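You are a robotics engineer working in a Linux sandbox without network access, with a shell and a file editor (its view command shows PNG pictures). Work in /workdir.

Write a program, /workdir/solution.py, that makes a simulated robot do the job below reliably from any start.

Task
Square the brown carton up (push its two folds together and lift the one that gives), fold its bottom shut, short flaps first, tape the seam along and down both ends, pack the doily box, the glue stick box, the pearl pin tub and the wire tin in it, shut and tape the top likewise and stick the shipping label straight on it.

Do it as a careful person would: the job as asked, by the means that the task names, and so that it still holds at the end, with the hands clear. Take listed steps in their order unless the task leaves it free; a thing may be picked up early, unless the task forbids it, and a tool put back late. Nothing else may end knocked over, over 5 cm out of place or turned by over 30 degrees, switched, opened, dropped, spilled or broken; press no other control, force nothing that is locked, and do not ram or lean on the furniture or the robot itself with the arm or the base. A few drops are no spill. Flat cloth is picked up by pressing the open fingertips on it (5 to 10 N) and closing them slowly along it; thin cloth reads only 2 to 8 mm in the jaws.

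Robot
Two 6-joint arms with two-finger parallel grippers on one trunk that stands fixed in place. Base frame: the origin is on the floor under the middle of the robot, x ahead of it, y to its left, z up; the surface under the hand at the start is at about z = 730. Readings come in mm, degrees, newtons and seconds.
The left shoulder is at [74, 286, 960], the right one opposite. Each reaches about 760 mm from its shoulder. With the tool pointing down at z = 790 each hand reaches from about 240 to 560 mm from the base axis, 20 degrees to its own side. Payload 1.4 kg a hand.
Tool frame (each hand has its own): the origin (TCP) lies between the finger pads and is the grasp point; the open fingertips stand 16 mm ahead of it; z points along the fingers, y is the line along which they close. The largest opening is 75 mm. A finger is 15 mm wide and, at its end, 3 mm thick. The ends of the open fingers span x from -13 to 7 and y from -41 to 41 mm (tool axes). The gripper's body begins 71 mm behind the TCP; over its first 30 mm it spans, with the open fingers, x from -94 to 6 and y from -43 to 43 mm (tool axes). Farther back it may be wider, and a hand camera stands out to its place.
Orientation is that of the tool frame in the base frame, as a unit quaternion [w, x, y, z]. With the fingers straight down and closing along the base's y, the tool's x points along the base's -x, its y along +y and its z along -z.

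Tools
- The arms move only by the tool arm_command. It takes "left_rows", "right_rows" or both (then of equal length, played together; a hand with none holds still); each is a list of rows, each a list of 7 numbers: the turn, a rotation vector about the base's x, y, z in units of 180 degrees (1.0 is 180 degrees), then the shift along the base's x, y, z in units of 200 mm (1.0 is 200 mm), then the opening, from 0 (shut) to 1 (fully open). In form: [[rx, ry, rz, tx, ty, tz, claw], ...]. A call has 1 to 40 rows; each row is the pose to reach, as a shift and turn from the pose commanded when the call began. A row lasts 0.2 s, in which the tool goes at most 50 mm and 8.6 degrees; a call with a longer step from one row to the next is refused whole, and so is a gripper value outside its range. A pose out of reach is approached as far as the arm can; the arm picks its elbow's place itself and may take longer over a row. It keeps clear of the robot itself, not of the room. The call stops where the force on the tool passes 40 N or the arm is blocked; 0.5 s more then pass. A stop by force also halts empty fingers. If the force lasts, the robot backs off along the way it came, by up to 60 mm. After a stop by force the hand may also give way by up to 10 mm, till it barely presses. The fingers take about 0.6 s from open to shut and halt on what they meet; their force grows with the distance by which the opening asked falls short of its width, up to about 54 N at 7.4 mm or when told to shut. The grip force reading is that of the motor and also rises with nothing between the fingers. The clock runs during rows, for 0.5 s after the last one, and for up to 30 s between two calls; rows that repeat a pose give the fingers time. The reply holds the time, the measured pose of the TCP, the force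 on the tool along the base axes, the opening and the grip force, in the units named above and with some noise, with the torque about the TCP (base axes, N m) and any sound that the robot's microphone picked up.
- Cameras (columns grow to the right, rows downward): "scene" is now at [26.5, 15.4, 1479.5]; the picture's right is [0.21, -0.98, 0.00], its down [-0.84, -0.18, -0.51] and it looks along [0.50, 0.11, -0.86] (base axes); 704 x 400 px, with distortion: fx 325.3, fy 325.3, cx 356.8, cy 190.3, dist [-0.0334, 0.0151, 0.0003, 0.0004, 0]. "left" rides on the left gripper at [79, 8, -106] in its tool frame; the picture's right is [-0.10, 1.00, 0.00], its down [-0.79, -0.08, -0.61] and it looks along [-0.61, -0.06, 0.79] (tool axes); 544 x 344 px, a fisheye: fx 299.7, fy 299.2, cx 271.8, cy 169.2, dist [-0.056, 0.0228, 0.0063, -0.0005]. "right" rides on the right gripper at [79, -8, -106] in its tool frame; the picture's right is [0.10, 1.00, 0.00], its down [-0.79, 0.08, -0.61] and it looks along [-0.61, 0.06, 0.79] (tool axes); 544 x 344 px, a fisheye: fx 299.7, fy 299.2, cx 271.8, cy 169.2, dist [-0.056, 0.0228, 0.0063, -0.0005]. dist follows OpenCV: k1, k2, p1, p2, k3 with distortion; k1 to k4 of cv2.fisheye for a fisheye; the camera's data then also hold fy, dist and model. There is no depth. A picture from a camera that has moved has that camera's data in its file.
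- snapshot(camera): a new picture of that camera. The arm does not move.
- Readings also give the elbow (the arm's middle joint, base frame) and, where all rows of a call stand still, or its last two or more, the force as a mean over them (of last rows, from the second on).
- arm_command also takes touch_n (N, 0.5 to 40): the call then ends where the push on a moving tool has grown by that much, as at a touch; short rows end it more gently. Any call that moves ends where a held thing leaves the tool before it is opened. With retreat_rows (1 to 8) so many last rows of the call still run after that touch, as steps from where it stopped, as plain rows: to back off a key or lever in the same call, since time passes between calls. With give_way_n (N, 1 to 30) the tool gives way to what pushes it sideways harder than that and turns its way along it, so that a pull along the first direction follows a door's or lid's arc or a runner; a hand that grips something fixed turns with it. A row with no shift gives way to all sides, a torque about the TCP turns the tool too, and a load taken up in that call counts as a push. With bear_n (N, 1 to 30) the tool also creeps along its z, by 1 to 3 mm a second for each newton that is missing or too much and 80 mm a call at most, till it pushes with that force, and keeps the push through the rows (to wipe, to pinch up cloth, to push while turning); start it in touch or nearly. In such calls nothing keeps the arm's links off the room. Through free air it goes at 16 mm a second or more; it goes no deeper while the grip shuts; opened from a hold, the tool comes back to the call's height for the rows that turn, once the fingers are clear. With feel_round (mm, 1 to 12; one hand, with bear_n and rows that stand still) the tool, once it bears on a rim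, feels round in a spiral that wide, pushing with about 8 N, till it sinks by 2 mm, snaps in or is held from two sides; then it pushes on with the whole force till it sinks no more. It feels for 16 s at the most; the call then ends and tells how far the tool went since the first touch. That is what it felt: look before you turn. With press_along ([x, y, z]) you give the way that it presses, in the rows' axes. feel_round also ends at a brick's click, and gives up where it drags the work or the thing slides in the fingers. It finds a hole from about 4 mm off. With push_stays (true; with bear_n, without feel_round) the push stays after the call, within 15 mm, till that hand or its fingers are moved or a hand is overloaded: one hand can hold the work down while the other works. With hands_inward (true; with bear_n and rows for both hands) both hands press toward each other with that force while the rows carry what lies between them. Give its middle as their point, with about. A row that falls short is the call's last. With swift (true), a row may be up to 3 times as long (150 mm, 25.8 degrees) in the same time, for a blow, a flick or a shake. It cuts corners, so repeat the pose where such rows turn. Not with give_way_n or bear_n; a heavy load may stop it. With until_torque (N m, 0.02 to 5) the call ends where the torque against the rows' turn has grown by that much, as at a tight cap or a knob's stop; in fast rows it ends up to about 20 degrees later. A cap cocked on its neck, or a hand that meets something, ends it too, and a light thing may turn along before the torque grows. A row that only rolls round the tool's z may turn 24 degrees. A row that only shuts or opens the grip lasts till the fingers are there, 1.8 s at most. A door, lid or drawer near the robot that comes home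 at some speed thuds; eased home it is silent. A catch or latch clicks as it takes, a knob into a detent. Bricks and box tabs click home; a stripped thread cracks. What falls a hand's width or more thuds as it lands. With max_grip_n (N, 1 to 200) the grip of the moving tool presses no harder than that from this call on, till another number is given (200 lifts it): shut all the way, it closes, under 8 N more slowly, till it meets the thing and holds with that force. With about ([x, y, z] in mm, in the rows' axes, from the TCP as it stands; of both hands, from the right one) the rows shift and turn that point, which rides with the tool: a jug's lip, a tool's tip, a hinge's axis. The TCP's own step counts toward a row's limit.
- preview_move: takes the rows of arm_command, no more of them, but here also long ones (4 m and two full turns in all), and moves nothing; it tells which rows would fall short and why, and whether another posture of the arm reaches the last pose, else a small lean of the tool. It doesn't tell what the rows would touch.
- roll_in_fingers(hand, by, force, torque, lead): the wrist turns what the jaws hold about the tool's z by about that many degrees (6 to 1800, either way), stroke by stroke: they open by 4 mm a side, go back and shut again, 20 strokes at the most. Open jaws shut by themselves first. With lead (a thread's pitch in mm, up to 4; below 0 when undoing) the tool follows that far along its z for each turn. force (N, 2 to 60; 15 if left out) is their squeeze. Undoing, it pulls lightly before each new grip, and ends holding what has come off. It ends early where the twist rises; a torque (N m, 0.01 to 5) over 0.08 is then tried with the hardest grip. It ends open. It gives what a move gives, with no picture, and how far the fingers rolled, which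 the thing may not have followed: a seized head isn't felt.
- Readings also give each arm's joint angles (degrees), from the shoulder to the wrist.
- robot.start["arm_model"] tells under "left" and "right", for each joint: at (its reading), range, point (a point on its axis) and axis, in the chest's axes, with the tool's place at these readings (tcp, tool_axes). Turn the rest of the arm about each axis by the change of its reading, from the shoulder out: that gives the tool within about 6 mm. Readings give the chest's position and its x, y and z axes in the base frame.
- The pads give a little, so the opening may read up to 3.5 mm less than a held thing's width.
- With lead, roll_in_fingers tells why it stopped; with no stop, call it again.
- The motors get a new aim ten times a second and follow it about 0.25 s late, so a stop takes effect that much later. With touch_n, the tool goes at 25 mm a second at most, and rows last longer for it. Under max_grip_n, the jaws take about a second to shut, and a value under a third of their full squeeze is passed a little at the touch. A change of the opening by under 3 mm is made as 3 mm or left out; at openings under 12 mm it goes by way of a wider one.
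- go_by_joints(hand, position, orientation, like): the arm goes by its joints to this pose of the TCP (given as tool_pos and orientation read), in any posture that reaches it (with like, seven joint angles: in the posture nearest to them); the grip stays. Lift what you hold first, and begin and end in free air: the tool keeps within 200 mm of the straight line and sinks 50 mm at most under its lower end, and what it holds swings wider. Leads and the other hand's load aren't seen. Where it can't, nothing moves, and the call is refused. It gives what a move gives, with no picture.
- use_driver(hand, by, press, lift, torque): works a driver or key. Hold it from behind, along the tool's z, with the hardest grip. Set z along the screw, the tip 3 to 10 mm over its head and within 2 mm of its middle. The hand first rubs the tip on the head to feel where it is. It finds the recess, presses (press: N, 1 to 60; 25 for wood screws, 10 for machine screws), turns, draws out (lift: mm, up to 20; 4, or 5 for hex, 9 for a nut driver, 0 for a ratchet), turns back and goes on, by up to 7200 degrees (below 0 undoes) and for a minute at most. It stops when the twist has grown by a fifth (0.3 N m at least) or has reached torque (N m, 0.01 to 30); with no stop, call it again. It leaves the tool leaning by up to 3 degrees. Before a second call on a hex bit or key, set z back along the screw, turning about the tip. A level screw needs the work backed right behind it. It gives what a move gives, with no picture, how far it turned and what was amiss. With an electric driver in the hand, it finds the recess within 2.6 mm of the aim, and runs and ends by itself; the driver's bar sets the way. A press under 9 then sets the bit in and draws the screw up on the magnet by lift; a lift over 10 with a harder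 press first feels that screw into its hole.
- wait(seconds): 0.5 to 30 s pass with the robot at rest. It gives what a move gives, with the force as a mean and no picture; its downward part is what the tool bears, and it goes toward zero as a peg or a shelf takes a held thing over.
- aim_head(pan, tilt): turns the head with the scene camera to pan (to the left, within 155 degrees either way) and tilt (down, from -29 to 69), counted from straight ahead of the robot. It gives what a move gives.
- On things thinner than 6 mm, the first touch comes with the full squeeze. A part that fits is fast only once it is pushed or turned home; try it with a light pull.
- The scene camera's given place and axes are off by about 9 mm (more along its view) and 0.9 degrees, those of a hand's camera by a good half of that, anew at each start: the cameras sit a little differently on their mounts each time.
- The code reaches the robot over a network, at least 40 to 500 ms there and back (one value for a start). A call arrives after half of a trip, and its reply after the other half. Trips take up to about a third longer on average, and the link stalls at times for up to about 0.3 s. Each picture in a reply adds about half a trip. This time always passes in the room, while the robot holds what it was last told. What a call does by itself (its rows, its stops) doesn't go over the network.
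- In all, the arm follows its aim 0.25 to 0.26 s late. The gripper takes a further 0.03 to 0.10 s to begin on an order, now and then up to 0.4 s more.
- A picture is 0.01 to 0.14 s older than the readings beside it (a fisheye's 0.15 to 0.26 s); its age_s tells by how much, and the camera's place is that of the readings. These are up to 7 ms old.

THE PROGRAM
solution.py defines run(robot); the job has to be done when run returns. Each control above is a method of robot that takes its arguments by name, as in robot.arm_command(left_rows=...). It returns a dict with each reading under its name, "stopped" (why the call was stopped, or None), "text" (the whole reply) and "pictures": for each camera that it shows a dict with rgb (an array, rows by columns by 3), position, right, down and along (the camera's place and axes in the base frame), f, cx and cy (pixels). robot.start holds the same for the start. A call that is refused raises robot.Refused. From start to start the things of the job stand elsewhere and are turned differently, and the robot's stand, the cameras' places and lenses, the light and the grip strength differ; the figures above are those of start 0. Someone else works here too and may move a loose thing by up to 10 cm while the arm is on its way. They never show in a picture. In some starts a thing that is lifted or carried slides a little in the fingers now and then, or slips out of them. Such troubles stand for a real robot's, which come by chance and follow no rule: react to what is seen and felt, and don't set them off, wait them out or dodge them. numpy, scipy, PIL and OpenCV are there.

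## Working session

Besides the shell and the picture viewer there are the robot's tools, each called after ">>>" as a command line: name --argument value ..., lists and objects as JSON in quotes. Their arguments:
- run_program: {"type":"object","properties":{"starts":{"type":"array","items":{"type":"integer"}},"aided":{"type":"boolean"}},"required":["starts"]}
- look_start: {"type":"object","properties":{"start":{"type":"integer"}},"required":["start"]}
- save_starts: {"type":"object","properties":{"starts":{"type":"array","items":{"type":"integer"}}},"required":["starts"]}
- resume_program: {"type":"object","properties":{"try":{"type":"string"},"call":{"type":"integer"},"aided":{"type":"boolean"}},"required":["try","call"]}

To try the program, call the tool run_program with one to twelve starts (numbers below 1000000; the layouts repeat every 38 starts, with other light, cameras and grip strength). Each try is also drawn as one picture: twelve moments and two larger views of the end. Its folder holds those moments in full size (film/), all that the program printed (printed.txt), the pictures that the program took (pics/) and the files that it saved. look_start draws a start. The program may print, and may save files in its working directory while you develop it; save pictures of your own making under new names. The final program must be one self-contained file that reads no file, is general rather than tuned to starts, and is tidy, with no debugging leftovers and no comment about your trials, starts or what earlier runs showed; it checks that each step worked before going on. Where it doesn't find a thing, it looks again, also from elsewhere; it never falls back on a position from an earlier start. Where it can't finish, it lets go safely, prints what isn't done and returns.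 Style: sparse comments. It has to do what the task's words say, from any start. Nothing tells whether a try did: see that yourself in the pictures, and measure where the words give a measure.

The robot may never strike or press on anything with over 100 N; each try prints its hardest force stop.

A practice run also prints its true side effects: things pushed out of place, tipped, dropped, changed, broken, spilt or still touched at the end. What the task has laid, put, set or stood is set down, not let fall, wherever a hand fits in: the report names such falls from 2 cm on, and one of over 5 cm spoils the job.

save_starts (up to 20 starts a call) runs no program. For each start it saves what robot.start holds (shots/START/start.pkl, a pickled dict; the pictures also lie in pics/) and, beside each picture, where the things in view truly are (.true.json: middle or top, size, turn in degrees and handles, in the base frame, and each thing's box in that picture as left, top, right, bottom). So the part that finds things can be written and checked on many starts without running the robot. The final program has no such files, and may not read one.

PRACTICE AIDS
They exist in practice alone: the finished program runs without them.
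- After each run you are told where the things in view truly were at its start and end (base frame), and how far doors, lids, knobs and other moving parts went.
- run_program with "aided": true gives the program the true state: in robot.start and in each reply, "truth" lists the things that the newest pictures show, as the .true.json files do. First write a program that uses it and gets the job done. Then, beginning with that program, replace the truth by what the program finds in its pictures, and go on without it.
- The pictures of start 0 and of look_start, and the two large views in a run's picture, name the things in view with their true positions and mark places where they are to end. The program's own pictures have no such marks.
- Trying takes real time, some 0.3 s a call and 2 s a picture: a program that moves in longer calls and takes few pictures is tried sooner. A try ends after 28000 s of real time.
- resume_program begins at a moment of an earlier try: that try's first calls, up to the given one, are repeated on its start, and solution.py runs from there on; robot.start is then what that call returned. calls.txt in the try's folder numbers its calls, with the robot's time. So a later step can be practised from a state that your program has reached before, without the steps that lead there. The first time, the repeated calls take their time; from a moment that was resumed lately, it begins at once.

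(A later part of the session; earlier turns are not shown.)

View /workdir/tmp/a.png

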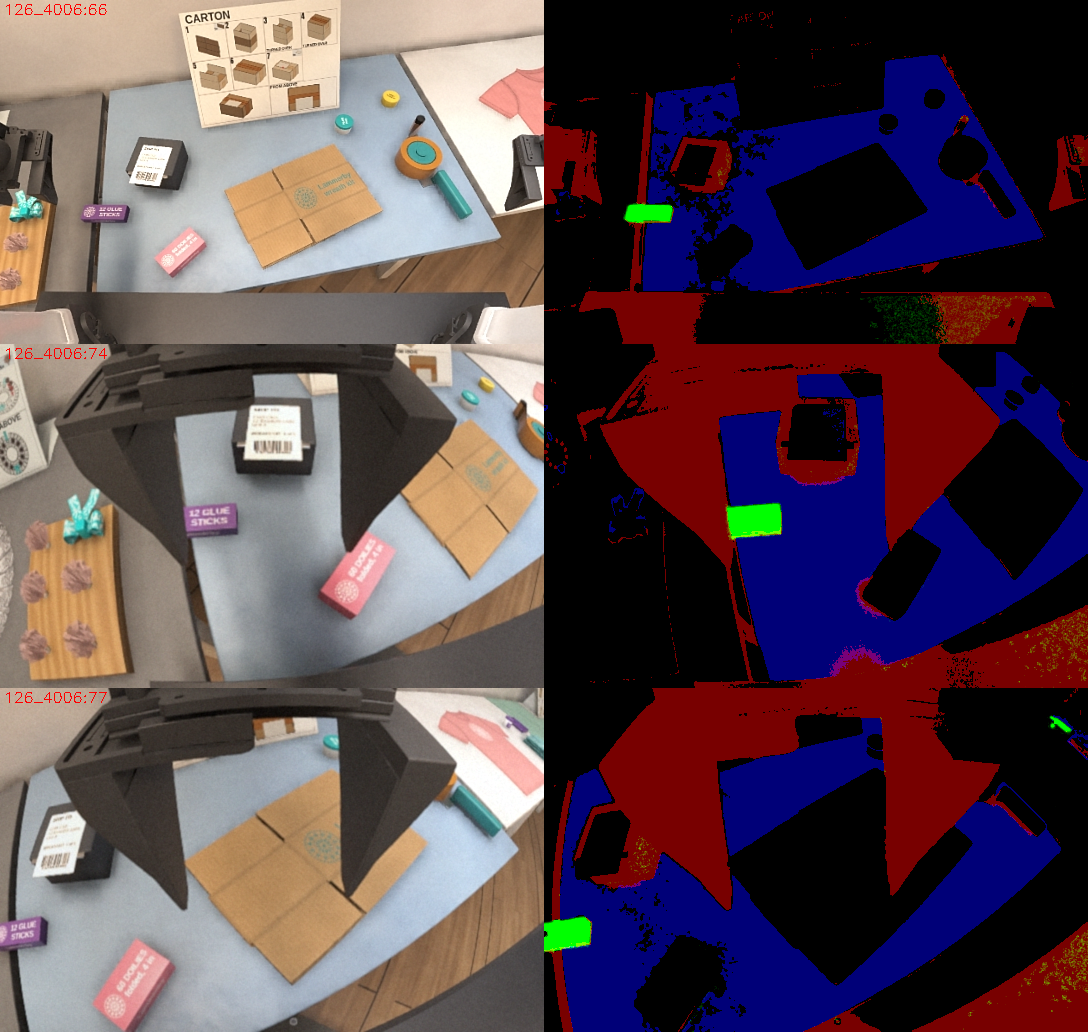

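```bash
cd /workdir/dev; wc -l core.py room.py vision.py shapes.py eyes.py job.py tape.py pack.py main.py; cat shapes.py eyes.py
```

```text
   477 core.py
    76 room.py
   138 vision.py
   211 shapes.py
   206 eyes.py
   355 job.py
   219 tape.py
   259 pack.py
   300 main.py
  2241 total
from vision import *
from scipy.ndimage import binary_fill_holes, map_coordinates

CELL = 4.0
PALE = 0.3  # paper and walls are less brown than this
GRID = np.stack(np.meshgrid(np.arange(60, 960, CELL), np.arange(-720, 640, CELL), [TABLE], indexing='ij'), -1)[:, :, 0]


def block(x, y, length, width, low, high):
    edge = np.linspace(-0.5, 0.5, 5)
    ring = [(a, b) for a in edge for b in edge if max(abs(a), abs(b)) == 0.5]
    return np.array([(x + a * length, y + b * width, z) for a, b in ring for z in (low, high)])


def drum(x, y, radius, low, high):
    return np.array([vec(x, y, z) + heading(a) * radius for a in range(0, 360, 15) for z in (low, high)])


# The convex coloured parts of each thing, in its own frame.
PARTS = {DOILIES: [('pink', block(0, 0, 105, 54, 0, 32))], GLUE: [('purple', block(0, 0, 108, 40, 0, 22))],
         TUB: [('teal', drum(0, 0, 26, 27, 35))], TIN: [('yellow', drum(0, 0, 25.5, 0, 26))],
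         GUN: [('teal', drum(36.5, 10, 36.5, 55, 55)), ('teal', block(-90, -17, 127, 20, 11, 47))],
         UPTURNED_GUN: [('teal', np.minimum(drum(36.5, -10, 34, 54, 54), (99, -20, 99))), ('teal', block(-95, 17, 117, 19, 8, 42))],
         LABEL: [('white', block(0, 0, 76, 114, 75, 75))] * 2 + [('black', block(0, 26, 110, 108, 75, 75))],
         FLAT: [('card', block(70, 0, 347, 232, 0, 7))]}


def placed(name, x):
    T, at = turn(Z, x[2]).T, vec(x[0], x[1], TABLE)
    return [(colour, at + pts @ T) for colour, pts in PARTS[name]]


def climb(score, x, steps, finest):
    x, scale = np.array(x, float), 1.0
    best = score(x)
    while scale > finest:
        moved = False
        for step in np.diag(steps)[np.flatnonzero(steps)] * scale:
            for sign in (1, -1):
                while (value := score(x + sign * step)) > best + 1e-3:
                    x, best, moved = x + sign * step, value, True
        scale /= 1 if moved else 2
    return x


def table_tint(cams):
    """The colour of the bare table in one camera's pictures."""
    tints = []
    for cam in cams:
        px = np.stack(np.meshgrid(*(np.arange(0, n, 3) for n in cam.rgb.shape[1::-1])), -1)
        tint = chroma(cv2.blur(cam.rgb, (3, 3)))[::3, ::3]
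        good = (cam.rays(px)[..., 2] < -0.2) & (np.abs(cam.on_plane(px, TABLE)[..., :2] - (450, -50)) < (220, 400)).all(2)
        tints.append(tint[good & (cam.rgb[::3, ::3].mean(2) > 85) & (np.abs(tint).max(2) < 0.3)])
    tint = np.vstack(tints)
    warmth = tint[:, 0] - tint[:, 1]
    return np.median(tint[warmth < np.percentile(warmth, 10) + 0.08], 0)


def cells(points):
    """The map's row and column of each point."""
    index = np.rint((points[..., :2] - GRID[0, 0, :2]) / CELL).astype(int)
    return tuple(np.moveaxis(np.clip(index, 0, np.array(GRID.shape[:2]) - 1), -1, 0))


def room_in(mask):
    """For each cell of a map, how far it lies inside the mask."""
    return cv2.distanceTransform(np.pad(mask, 1).astype(np.uint8), cv2.DIST_L2, 5)[1:-1, 1:-1] * CELL


class View:
    """The colours in a picture, counted from the table's, for laying outlines over them."""

    def __init__(self, cam, reference, backdrop=False):
        self.cam, self.backdrop = cam, backdrop
        self.tint = (chroma(cam.rgb) - reference).astype(np.float32)
        self.light = cam.rgb.mean(2, dtype=np.float32)
        soft = cv2.blur(self.tint, (3, 3))
        self.table = (soft[..., 0] - soft[..., 1] < 0.12) & (np.linalg.norm(soft, axis=2) < 0.2) & (self.light > 70)
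        self.level = float(np.median(self.light[self.table])) if self.table.sum() > 500 else 180.0
        self.table &= (self.light > self.level / 2) & (self.light < 249)
        self.dark = (self.light < self.level * 0.55) & (np.linalg.norm(soft, axis=2) < 0.36)
        self.shares, self.sums = {}, {}
        cam.warmth = (self.tint[..., 0] - self.tint[..., 1]) / 0.78

    def share(self, colour):
        """How much of each pixel has this colour; print on it counts with it."""
        if colour not in self.shares:
            if colour in ('white', 'black'):
                share = np.clip((self.light / self.level - 0.6) / 0.5, 0, 1) * (np.linalg.norm(self.tint, axis=2) < 0.4)
                share = 1 - share if colour == 'black' else share
            else:
                value, floor = self.measure(colour)
                pale = PALE if colour == 'card' else 0.0
                peak, low = (f(cv2.blur(value, (2, 2)), np.ones((5, 5))) for f in (cv2.dilate, cv2.erode))
                low = np.minimum(low, pale)
                share = np.clip((value - low) / (np.maximum(peak, floor) - low) * 1.5 - 0.25, 0, 1) * (peak > pale * 1.2)
            if colour != 'black':
                solid = (share > 0.5).astype(np.uint8)
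                solid = solid if colour == 'white' else cv2.morphologyEx(solid, cv2.MORPH_CLOSE, np.ones((3, 3)))
                solid = solid if colour == 'white' else binary_fill_holes(solid).astype(np.uint8)
                share = np.maximum(share, cv2.erode(solid, np.ones((3, 3))))
            self.shares[colour] = share.astype(np.float32)
        return self.shares[colour]

    def measure(self, colour):
        """A value that is high on this colour, and the least that a clear patch of it has."""
        red, blue = self.tint[..., 0], self.tint[..., 1]
        lit = np.clip(self.light / 25 - 1, 0, 1)
        if colour == 'teal':
            glossy = np.minimum(-red - blue, 0.3) * (red < -0.03) * (self.light > 0.6 * self.level)
            return np.maximum(-red * lit, glossy), 0.3
        if colour == 'paper':
            return np.clip(0.62 - red + blue, 0, 0.3) * ~self.dark * (self.light > 0.8 * self.level), 0.3
        magenta = np.maximum(0.8 * red + 0.6 * blue, 0) * lit
        warm = np.maximum(0.5 * red - 0.87 * blue, 0) * lit
        weight = (magenta if colour in ('pink', 'purple') else warm) ** 4
        core = cv2.blur(self.tint * weight[..., None], (5, 5)) / (cv2.blur(weight, (5, 5)) + 1e-9)[..., None]
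        if colour in ('pink', 'purple'):
            hue = np.degrees(np.arctan2(core[..., 1] + 0.1, core[..., 0] - 0.08))
            low, high = (-8, 33) if colour == 'pink' else (33, 80)
            return magenta * (low < hue) * (hue < high) * ~(self.dark & (colour == 'pink')), 0.2
        hue, strength = np.degrees(np.arctan2(core[..., 1], core[..., 0])), np.linalg.norm(core, axis=2)
        yellow = (-95 < hue) & (hue < -68) & (strength > 0.5)
        if colour == 'yellow':
            return warm * yellow, 0.6
        brown = warm * (-85 < hue) * (hue < -38) * ~yellow * ~self.dark
        return (np.maximum(brown - 0.55, 0), 0.22) if colour == 'tape' else (np.minimum(brown, 0.5), 0.46)

    def inside(self, colour, pts):
        """Within the outline of a convex body: pixels of that colour, pixels that are surely not, and all."""
        if colour not in self.sums:
            share = self.share(colour)
            bare = cv2.dilate(self.table.astype(np.uint8), np.ones((5, 5))) > 0
            against = (1 - share) * np.where(bare | (colour in ('white', 'black')), 1, np.where(self.dark, 0.05, 0.3))
            telling = np.logical_not(self.backdrop) if colour == 'card' else 1
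            self.sums[colour] = [np.cumsum(np.pad(a * telling, 1), 1) for a in (share, against)]
        hull = cv2.convexHull(self.cam.project(pts).astype(np.float32))[:, 0].astype(float)
        hull = np.vstack([hull, hull[:1]])
        along = np.r_[0, np.cumsum(np.linalg.norm(np.diff(hull, axis=0), axis=1))]
        at = np.union1d(along, np.linspace(0, along[-1], int(min(along[-1] / 1.5, 600)) + 2))
        x, y = (np.interp(at, along, hull[:, k]) for k in (0, 1))
        dy, x, y = np.diff(y), (x[1:] + x[:-1]) / 2, (y[1:] + y[:-1]) / 2
        return vec(*(map_coordinates(a, [y + 1, x + 0.5], order=1, mode='nearest') @ dy for a in self.sums[colour]), x @ dy)

    def cover(self, parts):
        return sum(self.inside(colour, pts) for colour, pts in parts)

    def match(self, model, starts, steps, cost=lambda x: 0.0):
        """The x that puts the parts model(x) best on their colours."""
        def score(x):
            right, wrong, _ = self.cover(model(x))
            return right - wrong - cost(x)

        rough = [climb(score, x, steps, 0.4) for x in sorted(starts, key=score)[-6:]]
        return climb(score, max(rough, key=score), np.array(steps) / 4, 0.1)

    def blobs(self, colour, height, least=25):
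        """The patches of a colour: their place at this height and their pixel count."""
        count, _, stats, middles = cv2.connectedComponentsWithStats((self.share(colour) > 0.5).astype(np.uint8))
        return [(self.cam.on_plane(middles[k], TABLE + height), stats[k, 4]) for k in range(1, count)
                if stats[k, 4] >= least and self.cam.rays(middles[k])[2] < -0.1]

    def plan(self, picture, height=0.0):
        """The picture as a map of the plane at this height."""
        px = self.cam.project(GRID + Z * height).astype(np.float32)
        ahead = (GRID + Z * height - self.cam.p) @ self.cam.R[:, 2] > 30
        return cv2.remap(picture.astype(np.float32), px[..., 0], px[..., 1], cv2.INTER_LINEAR) * ahead

    def label_starts(self, allowed):
        """Where a white patch of the label's size has black on three sides."""
        white = self.plan(self.share('white'), 75)
        near = GRID[:45, :45] - GRID[22, 22] + Z * TABLE
        best = []
        for yaw in range(-180, 0, 10):
            feeder, label = (gaps(near, part[None]) for part in prisms(LABEL, 0 * Z, yaw))
            paper, rim = label < -2, (label > 4) & (feeder < -4)
            fit = cv2.filter2D(white, -1, paper / paper.sum() - rim / rim.sum()) * allowed(GRID)
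            best.append((fit.max(), *GRID.reshape(-1, 3)[fit.argmax(), :2], yaw))
        return [max(best)[1:]]

    def worth(self, name, x):
        """From 0 to 1: how well the picture shows the thing at this place."""
        parts = placed(name, x)
        right, wrong, area = self.cover(parts[:1] if name == LABEL else parts)
        if name == LABEL:
            black, _, top = self.inside(*parts[2])
            return right / area * min(1, black / top / 0.36)
        return (right + (area - right - wrong) / 4) / area

    def refine(self, name, starts):
        return self.match(lambda x: placed(name, x), starts, (6, 6, 0 if name in ROUND else 6))

    def locate(self, name, allowed):
        """The likeliest place (x, y, yaw) of a thing on the table, after its worth."""
        if name == LABEL:
            x = self.refine(name, self.label_starts(allowed))
            return self.worth(name, x), x
        colour, pts = PARTS[name][0]
        middle = pts.mean(0)
        turns = (0,) if name in ROUND else range(0, 360, 8) if name in (GUN, UPTURNED_GUN) else range(-160, 0, 45)
        found = [(0.0, np.zeros(3))]
        for at, count in self.blobs(colour, middle[2]):
            starts = [vec(*(at - turn(Z, yaw) @ middle)[:2], yaw) for yaw in turns]
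            if allowed(at) and 0.25 < count / self.inside(*placed(name, starts[0])[0])[2] < 1.9:
                x = self.refine(name, starts)
                explained = min(1, self.inside(*placed(name, x)[0])[0] / count * 1.15)
                found.append((self.worth(name, x) * explained ** 2, x))
        worth, x = max(found, key=lambda f: f[0])
        if name == FLAT and wrap(x[2]) > 0:
            x = x + vec(*(heading(x[2]) * WIDTH)[:2], 180)
        return worth, vec(*x[:2], wrap(x[2]))
from shapes import *

AHEAD = (0, 60)
ARM_SPREAD = vec(1.2, 0.6, 1, 3, 2, 2, 9, 9, 4, 0.5, 0.5, 1)
LENS_SPREAD = {'scene': vec(9, 9, 12, 0.9, 0.9, 0.9), 'left': vec(5, 5, 6, 0.5, 0.5, 0.5), 'right': vec(5, 5, 6, 0.5, 0.5, 0.5)}
POSTURES = {
    'left': ((350, 140, 890, 20, -25, -40), (260, -90, 870, 10, 10, -45), (250, -90, 950, -5, 5, -20),
             (300, 90, 850, -60, 30, 0), (370, -120, 850, -80, 50, -10), (380, 140, 870, -80, 25, -15),
             (410, 30, 870, -85, -20, 40), (380, 20, 860, -65, 55, 30)),
    'right': ((360, -110, 850, 35, 55, 25), (330, -210, 880, 30, 10, 25), (260, 150, 920, -45, 35, 45),
              (280, 20, 920, -20, -15, 40), (250, -30, 970, -40, -15, 5), (285, -230, 940, -45, 15, 45),
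              (400, -50, 860, -30, 50, 0), (330, -240, 940, 40, 0, -45))}
LEAST_WORTH = {GUN: 0.5, UPTURNED_GUN: 0.38, DOILIES: 0.42, GLUE: 0.42, TUB: 0.52, TIN: 0.55}
OPEN, SPRUNG, SHUT = (0, 0, 0, 0), (90, 90, 50, 50), (90, 90, 90, 90)


def place(x):
    return vec(x[0], x[1], TABLE), float(x[2])


def apart(a, b, period=360):
    """Between two places: the distance and the turn."""
    return vec(np.linalg.norm((a[0] - b[0])[:2]), abs(wrap(a[1] - b[1], period)))


class Eyes:
    def __init__(self, rig):
        self.rig = rig
        self.head = None
        self.tints = {}
        self.places, self.lies, self.doubted = {}, {}, {}
        self.bare = self.extent = np.ones(GRID.shape[:2], bool)
        self.backdrop = False  # where the head's usual picture is brown without the carton

    def view(self, name):
        cam = self.rig.snap(name)
        if name not in self.tints:
            self.tints[name] = table_tint([cam])
        return View(cam, self.tints[name], self.backdrop if name == 'scene' and self.head == AHEAD else False)

    def look(self, way=AHEAD):
        if way != self.head:
            self.head = way
            self.rig.state = self.rig.robot.aim_head(pan=float(way[0]), tilt=float(way[1]))
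        return self.view('scene')

    def on_table(self, points):
        beyond = cv2.distanceTransform((~self.extent).astype(np.uint8), cv2.DIST_L2, 5) * CELL
        return (beyond[cells(points)] < 25) & (np.abs(points[..., :2] - (540, -40)) < (410, 680)).all(-1)

    def blocks(self, *but):
        return np.vstack([prisms(self.lies.get(name, name), *at) for name, at in self.places.items() if name not in but])

    def map_table(self, view):
        """Finds where the table is bare and how far it extends."""
        bare = cv2.morphologyEx((view.plan(view.table) > 0.5).astype(np.uint8), cv2.MORPH_OPEN, np.ones((3, 3)))
        _, patch = cv2.connectedComponents(bare)
        middle = np.bincount(patch[(np.abs(GRID[..., :2] - (450, -50)) < (170, 350)).all(2) & (bare > 0)])
        self.bare = np.isin(patch, np.flatnonzero(middle > 150))
        hull = cv2.convexHull(cv2.findNonZero(self.bare.astype(np.uint8)))
        self.extent = cv2.fillConvexPoly(np.zeros_like(bare), hull, 1) > 0
        glare = self.extent & (view.plan(view.light >= 245) > 0.5)
        self.bare = cv2.morphologyEx((self.bare | glare).astype(np.uint8), cv2.MORPH_CLOSE, np.ones((3, 3))) > 0

    def find_poster(self, view):
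        """The largest pale patch on the table; its long near edge is the poster's foot."""
        brown = cv2.dilate((view.share('card') > 0.3).astype(np.uint8), np.ones((3, 3)))
        own = cv2.convexHull(view.cam.project(footprint(prisms(FLAT, *self.places[FLAT]) + (0, 0, 0, 50, 50, 0, 0))).astype(np.int32))
        self.backdrop = cv2.fillConvexPoly(brown, own, 0) > 0
        pale = view.plan((view.light > 0.8 * view.level) & ~view.table & (np.linalg.norm(view.tint, axis=2) < 0.36)) > 0.5
        pale = cv2.morphologyEx((pale & (room_in(self.extent) > 8)).astype(np.uint8), cv2.MORPH_OPEN, np.ones((3, 3)))
        count, patch, stats, _ = cv2.connectedComponentsWithStats(pale)
        if count > 1 and stats[1:, 4].max() * CELL ** 2 > 15000:
            pts = GRID[patch == 1 + stats[1:, 4].argmax()]
            depth = {yaw: pts @ heading(yaw) - np.percentile(pts @ heading(yaw), 1) for yaw in range(-55, 56)}
            yaw = max(depth, key=lambda yaw: np.sum(np.abs(depth[yaw]) < 8))
            u, v = axes(yaw)
            foot = pts[np.abs(depth[yaw] - 6) < 10]
            self.places[POSTER] = u * (foot @ u).min() + v * ((foot @ v).min() + (foot @ v).max()) / 2 + Z * TABLE, yaw

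    def note(self, view, name):
        """Looks for a thing in a picture and keeps its place and the way it lies."""
        def allowed(points):  # the gun's hub looks like the tub's lid
            on_gun = name == TUB and GUN in self.places and gaps(points, prisms(self.lies[GUN], *self.places[GUN])) < -10
            return self.on_table(points) & np.logical_not(on_gun)

        best = 0.0
        for lie in (name, *FALLEN.get(name, ())):
            worth, x = view.locate(lie, allowed)
            if best < 0.25 and worth - LEAST_WORTH.get(lie, 0.62) > best:
                best, self.places[name], self.lies[name] = worth - LEAST_WORTH.get(lie, 0.62), place(x), lie
        return best > 0

    def survey(self, names):
        view = self.look()
        self.map_table(view)
        for name in names:
            if name == POSTER:
                self.find_poster(view)
            elif not self.note(view, name):
                self.find(name)

    def find(self, name):
        """With the head first, then with the hands' cameras from above."""
        for way in (AHEAD, (30, 55), (-30, 55)):
            if self.note(self.look(way), name):
                return self.places[name]
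        for h, side in (('left', 1), ('right', -1))[::1 if name in (DOILIES, GLUE, LABEL) else -1]:
            for x, y, yaw, pitch in ((230, 330, 0, -12), (260, 60, -10, -8), (400, 200, 0, 0)):
                self.rig.follow({h: [(*self.rig.eased(h, vec(x, y * side, 985), down(yaw * side, pitch), 4), 75)]}, step=45)
                if found := self.note(self.view(h), name):
                    break
            self.rig.home(h)
            if found:
                return self.places[name]
        raise Stuck(f"the {name} can't be found")

    def confirm(self, h, name, trust=0.6):
        """Checks with a hand's camera that a thing is still at its place, and corrects that a little."""
        view = self.view(h)
        c, yaw = self.places[name]
        x = view.refine(self.lies[name], [vec(*c[:2], yaw)])
        right, wrong, area = view.cover(placed(self.lies[name], x)[:2 if name == LABEL else None])
        shift, turned = apart(place(x), (c, yaw))
        if right < 0.12 * area or wrong > (0.3 if self.lies[name] == name else 0.6) * right or shift > 16 or turned > 10:
            before, self.doubted[name] = self.doubted.get(name), (c, yaw)
            if before and max(apart(before, (c, yaw), 180)) < 6:  # the head has since seen it there again
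                return c, yaw
            raise Upset(f'the {name} has moved')
        self.places[name] = place(vec(*c[:2], yaw) * (1 - trust) + x * trust)
        return self.places[name]

    def calibrate(self):
        """Pictures of the flat carton from many postures tell where the hands and cameras truly are."""
        rig = self.rig
        c, yaw = self.find(FLAT)
        cams = [self.look(way).cam for way in ((-25, 55), (20, 66), AHEAD)]
        shift = np.clip(c + 70 * heading(yaw) - (380, -80, TABLE), (-5, -70, 0), (50, 60, 0))
        for h in HANDS:
            own = []
            for posture in POSTURES[h]:
                with suppress(Short):
                    rig.move(h, *rig.eased(h, posture[:3] + shift, down(*posture[3:]), 4), 75, step=45, spin=8)
                own.append(rig.snap(h))
            rig.home(h)
            self.tints[h] = table_tint(own)
            cams += [View(cam, self.tints[h]).cam for cam in own]
        if max(apart(self.find(FLAT), (c, yaw))) > 4:
            raise Upset('the carton has moved')
        self.solve(cams, c, yaw)

    def solve(self, cams, c, yaw):
        rig = self.rig
        names = ('scene', *HANDS)
        spread = np.concatenate([vec(30, 30, 10), *(LENS_SPREAD[n] for n in names), ARM_SPREAD, ARM_SPREAD])

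        def split(x):
            return dict(zip(names, x[3:21].reshape(3, 6))), dict(zip(HANDS, x[21:].reshape(2, 12)))

        def model(x):
            lens, arm = split(x)
            return (lying(c + vec(*x[:2], 0), yaw + x[2], 2.1),
                    [rig.viewpoint(cam, lens[cam.name], arm.get(cam.name)) for cam in cams])

        x, share = fit(cams, model, np.zeros(45), lambda x: x / spread, (80, 55, 35, 20, 12, 6, 3, 3))
        if share < 0.25:
            raise Upset("the pictures of the carton don't agree")
        rig.lens_error, arm = split(x)
        for h in HANDS:
            rig.kin[h].error = arm[h]
            rig.aim[h] = rig.kin[h].true(*rig.order[h])
        return x, share

    def carton(self, shape, guesses, loose=(), view=None):
        """Fits shape(c, yaw, skew, further values) to the head's picture.

        guesses: (c, yaw, skew) to begin from; loose: the further values as they are expected.
        Returns c, yaw, skew, these values and how well the outline agrees (0 to 1).
        """
        view = view or self.look()

        def model(x):
            return [('card', corners(shape(*place(x), x[3], *([x[4:]] if len(loose) else []))))]

        def cost(x):
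            return np.sum((x[4:] - loose) ** 2) / 60 + 50 * max(0, 2 - x[3])

        starts = [vec(*c[:2], yaw, skew, *loose) for c, yaw, skew in guesses]
        x = view.match(model, starts, (8, 8, 5, 6) + (0,) * len(loose), cost)
        if len(loose):
            x = view.match(model, [x], (2, 2, 1, 2) + (8,) * len(loose), cost)
        pts = model(x)[0][1]
        right, wrong, area = view.inside('card', pts)
        middle = pts.mean(0)
        spill = view.inside('card', middle + (pts - middle) * 1.15)[0] - right
        there = right > 0.25 * area and self.on_table(middle)
        return *place(x), x[3], x[4:], 1 - (wrong + spill) / (0.2 * area) if there else 0.0

    def expect(self, shape, c, yaw, skew, slack=12):
        """Checks, with the hands already near, that the carton is still at its place."""
        view = self.look()
        x = view.match(lambda x: [('card', corners(shape(*place(x), skew)))], [vec(*c[:2], yaw)], (6, 6, 3),
                       lambda x: 2 * np.hypot(*(x[:2] - c[:2])) + 2 * abs(x[2] - yaw))
        if (apart(place(x), (c, yaw)) > vec(slack, slack / 1.5)).any():
            raise Upset('the carton has moved')
        return x
```

```bash
cd /workdir/dev; cat main.py
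```

```text
from pack import *


class Job(Folder, Taper, Packer, Labeller):
    def __init__(self, rig):
        super().__init__(rig, Eyes(rig))
        self.carton = None  # its place and skew when last seen
        self.gun_home = self.gun_park = None
        self.gathered = set()

    def attempt(self, step, *args, times=7):
        """Runs a step again, from a fresh look, as often as it is upset."""
        for _ in range(times):
            try:
                return step(*args)
            except Upset as upset:
                reason = str(upset)
                self.withdraw()
        raise Stuck(reason)

    def withdraw(self):
        """Puts down what is held, frees the fingers and brings both hands home."""
        rig = self.rig
        for _ in range(3):
            try:
                rig.wait(1.5)
                if self.held and rig.opening(HAND_FOR[self.held[0]]) > SIZE[self.held[0]][1] - 8:
                    h, (c, way) = HAND_FOR[self.held[0]], self.eyes.places[self.held[0]]
                    p, R = self.holding(c, way)
                    rig.follow({h: [rig.eased(h, p + Z * max(25, rig.aim[h][0][2] - p[2]), R), (p + Z * 25, R)]})
                    self.set_down(c, way, 25)
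                self.held = None
                if self.hold and rig.opening('right') > 10:
                    rig.rise('right', 80)
                    self.park_gun()
                self.hold_gun(None)
                rig.follow({h: [(*rig.pose(h), min(75, rig.opening(h) + 12))] * 2 for h in HANDS}, max_grip_n=200)
                rig.follow({h: [(rig.aim[h][0] + Z * 30 - rig.aim[h][1][:, 2] * 25, rig.aim[h][1])] if rig.aim[h][0][2] < 990
                            else [rig.aim[h]] for h in HANDS}, step=12)
                return self.home()
            except Upset:
                continue

    def fitted(self, shape, view, loose=()):
        """A shape of the carton fitted to the picture, near its last place or else wherever there is card."""
        eyes = self.eyes
        found = eyes.carton(shape, [self.carton], loose, view)
        if found[4] < 0.6:
            c, yaw, skew = self.carton
            middle = corners(shape(*self.carton, *[loose][:len(loose) > 0])).mean(0)
            blobs = [at for at, _ in view.blobs('card', middle[2] - TABLE, 1500) if eyes.on_table(at)]
            for at in blobs:
                guesses = [(c + (at - middle) * [1, 1, 0], yaw + more, skew) for more in (-30, 0, 30)]
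                guesses += [(c, yaw, other) for other in (2, 30, 80) if shape is lying]
                found = max(found, eyes.carton(shape, guesses, loose, view), key=lambda fit: fit[4])
        return found

    def see(self, shape, loose=()):
        """Looks whether the carton has this shape, and keeps its place if so."""
        found = self.fitted(shape, self.eyes.look(), loose)
        if found[4] < 0.45:
            return None
        self.carton = found[:3]
        return found

    def standing(self, level, flaps, goal=None):
        """Where the upright carton is; it is brought to the goal first if it stands far from that."""
        for _ in range(3):
            found = self.see(lambda c, yaw, skew, flaps: upright(c, yaw, skew, level, flaps), flaps)
            if not found:
                raise Stuck("the carton doesn't stand as it should")
            c, yaw, skew = self.carton
            self.eyes.places[CARTON] = c, yaw
            if goal is None or (apart((c, yaw), (goal, YAW)) < (vec(15, 6) if goal is FINISH else vec(26, 9))).all():
                return found
            self.slide(c, yaw, goal, level - 40, lambda: self.eyes.expect(lambda *at: upright(*at, level, flaps), c, yaw, skew))
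            self.carton = goal, YAW, skew
            self.home()
        raise Upset("the carton can't be brought to its place")

    def at_packing(self, name):
        """The prisms that will stand about when this item is packed."""
        gone = list(BED)[:list(BED).index(name) + 1]
        gun = prisms(GUN, *self.gun_park or self.gun_home)
        return np.vstack([self.eyes.blocks(*gone, GUN, FLAT, CARTON), gun, prisms(CARTON, PACKING, YAW)])

    def make_way(self, zone, gather=False):
        """Moves the items out of the zone; with gather, also those that couldn't be taken from straight above."""
        eyes = self.eyes
        items = [name for name in SIZE if name in eyes.places]
        eyes.survey(items)
        for last in (False, True):
            for name in sorted(items, key=lambda name: eyes.places[name][0][0]):
                inside = gaps(footprint(prisms(name, *eyes.places[name])), zone).min() < 10
                if inside or gather and name not in self.gathered and not self.grasps(name, *eyes.places[name], UPRIGHT, self.at_packing(name)):
                    if self.relocate(name, zone, self.at_packing(name)):
                        self.gathered.add(name)
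                    elif inside and last:
                        raise (Upset if self.draw_out(name) else Stuck)(f"the {name} can't be moved out of the way")

    def get_ready(self):
        eyes = self.eyes
        self.home()
        eyes.survey([FLAT])
        eyes.calibrate()
        eyes.survey([FLAT, GUN, LABEL, POSTER, *SIZE])
        self.gun_home = eyes.places[GUN]
        self.carton = *eyes.places[FLAT], 2.0

    def squaring_place(self):
        """Near the usual one, with room for the hands beside what must stay where it is."""
        fixed = footprint(self.eyes.blocks(FLAT, *SIZE))
        spots = [(SQUARING[0] + vec(x, y, 0), SQUARING[1] + more) for x in (0, -12, 12) for y in range(0, 121, 10) for more in (0, -6, 6)]
        return max(spots, key=lambda at: 4 * min(gaps(fixed, squaring_zone(*at, 58)).min(), 14) - np.dot(apart(at, SQUARING), (0.3, 1)))

    def square(self):
        eyes = self.eyes
        for _ in range(5):
            if not self.see(lying):
                raise Stuck("the carton doesn't lie as it should")
            c, yaw, skew = self.carton
            eyes.places[FLAT] = c, yaw
            if skew > 55:
                return
            goal = self.squaring_place()
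            way = [prisms(FLAT, c + (goal[0] - c) * t, yaw + (goal[1] - yaw) * t) for t in (0.25, 0.5, 0.75)]
            self.make_way(np.vstack([*way, squaring_zone(*goal, 35), turning_zone()]))
            if (apart((c, yaw), goal) < vec(16, 6)).all():
                self.square_up(c, yaw)
                self.carton = c, yaw, 80.0
            else:
                self.slide_flat(c, yaw, *goal)
                self.carton = *goal, 2.0
            self.home()
        raise Stuck("the carton can't be squared up")

    def stand(self):
        self.eyes.places.pop(FLAT, None)
        if self.see(lying):
            c, yaw, skew = self.carton
            self.stand_up(c, yaw, TALL, BENCH, lambda: self.eyes.expect(lying, c, yaw, skew))
            self.home()
        self.carton = BENCH, YAW, 85.0
        self.standing(TALL, OPEN)

    def shut_flaps(self, level, goal):
        self.shut(*self.standing(level, OPEN, goal)[:3], level)
        self.home()
        self.carton = *self.carton[:2], 90.0
        self.standing(level, SPRUNG)

    def park(self):
        """Gets the gun to lie, out of the carton's way, so that it can be taken with the grip for taping."""
        eyes = self.eyes
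        for _ in range(6):
            gun, lie = eyes.find(GUN), eyes.lies[GUN]
            fixed = eyes.blocks(GUN, *SIZE)
            if self.gun_park and (apart(gun, self.gun_park) < vec(18, 6)).all():
                if lie == GUN:
                    return
                self.take_gun(FLIPPING_GRIP)
                self.flip_gun(gun[1])
                self.lay_gun(self.gun_park)
            elif grips := self.gun_grips(gun, lie, fixed):
                self.gun_park, grip = self.parking(self.gun_park or gun, grips)
                hands = under([gun_grip(gun, grip), gun_grip(self.gun_park, TAPING_GRIP)], 35)
                self.make_way(np.vstack([prisms(GUN, *self.gun_park), prisms(lie, *self.gun_park), hands, turning_zone()]), gather=True)
                self.take_gun(grip)
                self.carry_gun(self.gun_park)
                self.lay_gun(self.gun_park)
            elif plan := self.drag_plan(GUN, vec(*prisms(lie, *gun)[1, :2], TABLE + 57), lambda *at: self.gun_grips(at, lie, fixed), fixed):
                way = [prisms(lie, gun[0] + plan[-1] * t, gun[1]) for t in np.linspace(0.2, 1, 5)]
                self.make_way(np.vstack([*way, turning_zone()]))
                self.drag(GUN, *plan)
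            else:
                break
            self.home()
        raise Stuck("the tape gun can't be got at")

    def park_gun(self):
        p, R = gun_grip(self.gun_park, self.hold)
        self.rig.move('right', *self.rig.eased('right', p + Z * 200, R, 6), carrying=True)
        self.lay_gun(self.gun_park)

    def tape_seam(self, level, goal):
        self.standing(level, SPRUNG)
        self.park()
        c, yaw, _, flaps, _ = self.standing(level, SPRUNG, goal)
        self.take_gun(TAPING_GRIP)
        self.tape(c, yaw, level, flaps)
        self.park_gun()
        self.home()
        if min(self.taped(*self.standing(level, SHUT)[:2], level)) < 0.75:
            raise Upset("the tape doesn't run along the whole seam and down both ends")

    def turn_over(self):
        eyes = self.eyes

        def on_end(*at):
            return upright(*at, TALL, SHUT)

        for _ in range(10):
            view = eyes.look()
            (c, yaw, skew, _, agreement), shape = max(((self.fitted(shape, view), shape) for shape in (on_end, tipped)),
                                                      key=lambda fit: fit[0][4])
            if agreement < 0.45:
                raise Stuck("the carton doesn't stand as it should")
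            self.carton = c, yaw, skew
            if shape is on_end and seam_share(view, c, yaw, TALL) < 0.5:
                return
            check = partial(eyes.expect, shape, c, yaw, skew)
            due, height = (BENCH, 105) if shape is on_end else (HALFWAY, 73)
            if (apart((c, yaw), (due, YAW)) > vec(26, 9)).any():
                self.slide(c, yaw, due, height, check)
            elif shape is on_end:
                self.tip(c, yaw, check)
                due = HALFWAY
            else:
                self.stand_up(c, yaw, LOW, PACKING, check)
                due = PACKING
            self.carton = due, YAW, 90.0
            self.home()
        raise Stuck("the carton can't be turned over")

    def pack(self, name):
        eyes = self.eyes
        for _ in range(6):
            c, yaw, skew = self.standing(LOW, OPEN, PACKING)[:3]
            if not eyes.note(eyes.look(), name) or gaps(eyes.places[name][0], prisms(CARTON, c, yaw)) < 12:
                if self.packed(name, c, yaw):
                    return
                eyes.find(name)
            if ways := self.grasps(name, *eyes.places[name], UPRIGHT, eyes.blocks(name)):
                self.take(name, *ways[0])
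                self.stow(c, yaw, lambda: eyes.expect(lambda *at: upright(*at, LOW, OPEN), c, yaw, skew))
                if self.packed(name, c, yaw):
                    return
            elif not self.relocate(name, prisms(CARTON, c, yaw), eyes.blocks(name)) and not self.draw_out(name):
                break
        raise Stuck(f"the {name} can't be brought into the carton")

    def return_gun(self):
        eyes = self.eyes
        self.park()
        blocks = eyes.blocks(GUN)
        for grip in self.gun_grips(eyes.places[GUN], GUN, blocks):
            if self.gun_fits(self.gun_home, grip, blocks) >= 0:
                self.take_gun(grip)
                self.carry_gun(self.gun_home)
                self.lay_gun(self.gun_home)
                self.home()
                if (apart(eyes.find(GUN), self.gun_home) > vec(25, 12)).any():
                    raise Upset("the tape gun isn't back at its place")
                return

    def label(self):
        eyes = self.eyes
        for _ in range(4):
            turned, share = paper_on(eyes.look(), *self.standing(LOW, SHUT)[:2])
            trace('label', turned, share)
            if share > 0.3:
                if share < 0.85 or abs(turned) > 8:
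                    raise Stuck("the label doesn't lie straight on the carton")
                return
            self.standing(LOW, SHUT, FINISH)
            eyes.find(LABEL)
            hold = self.take_label()
            self.see(lambda *at: upright(*at, LOW, SHUT))
            c, yaw, skew = self.carton
            self.lay_label(c, yaw + np.clip(skew - 90, -6, 6) / 2, hold)
            self.home()
        raise Stuck("the label can't be brought onto the carton")

    def steps(self):
        return [('finding the things', self.get_ready),
                ('squaring the carton up', self.square),
                ('standing the carton up', self.stand),
                ('folding the bottom shut', self.shut_flaps, TALL, BENCH),
                ('getting the tape gun ready', self.park),
                ('taping the bottom', self.tape_seam, TALL, BENCH),
                ('turning the carton over', self.turn_over),
                *((f'packing the {name}', self.pack, name) for name in BED),
                ('folding the top shut', self.shut_flaps, LOW, FINISH),
                ('taping the top', self.tape_seam, LOW, FINISH),
                ('sticking the label on', self.label),
                ('putting the tape gun back', self.return_gun)]


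def run(robot):
    job = Job(Rig(robot))
    steps = job.steps()
    for k, (_, *step) in enumerate(steps):
        try:
            job.attempt(*step)
        except Exception as reason:
            with suppress(Exception):
                job.withdraw()
            print(f'Stopped: {reason}. Not done:', ', '.join(step[0] for step in steps[k:]))
            return
    print('The carton is packed, taped and labelled.')
```

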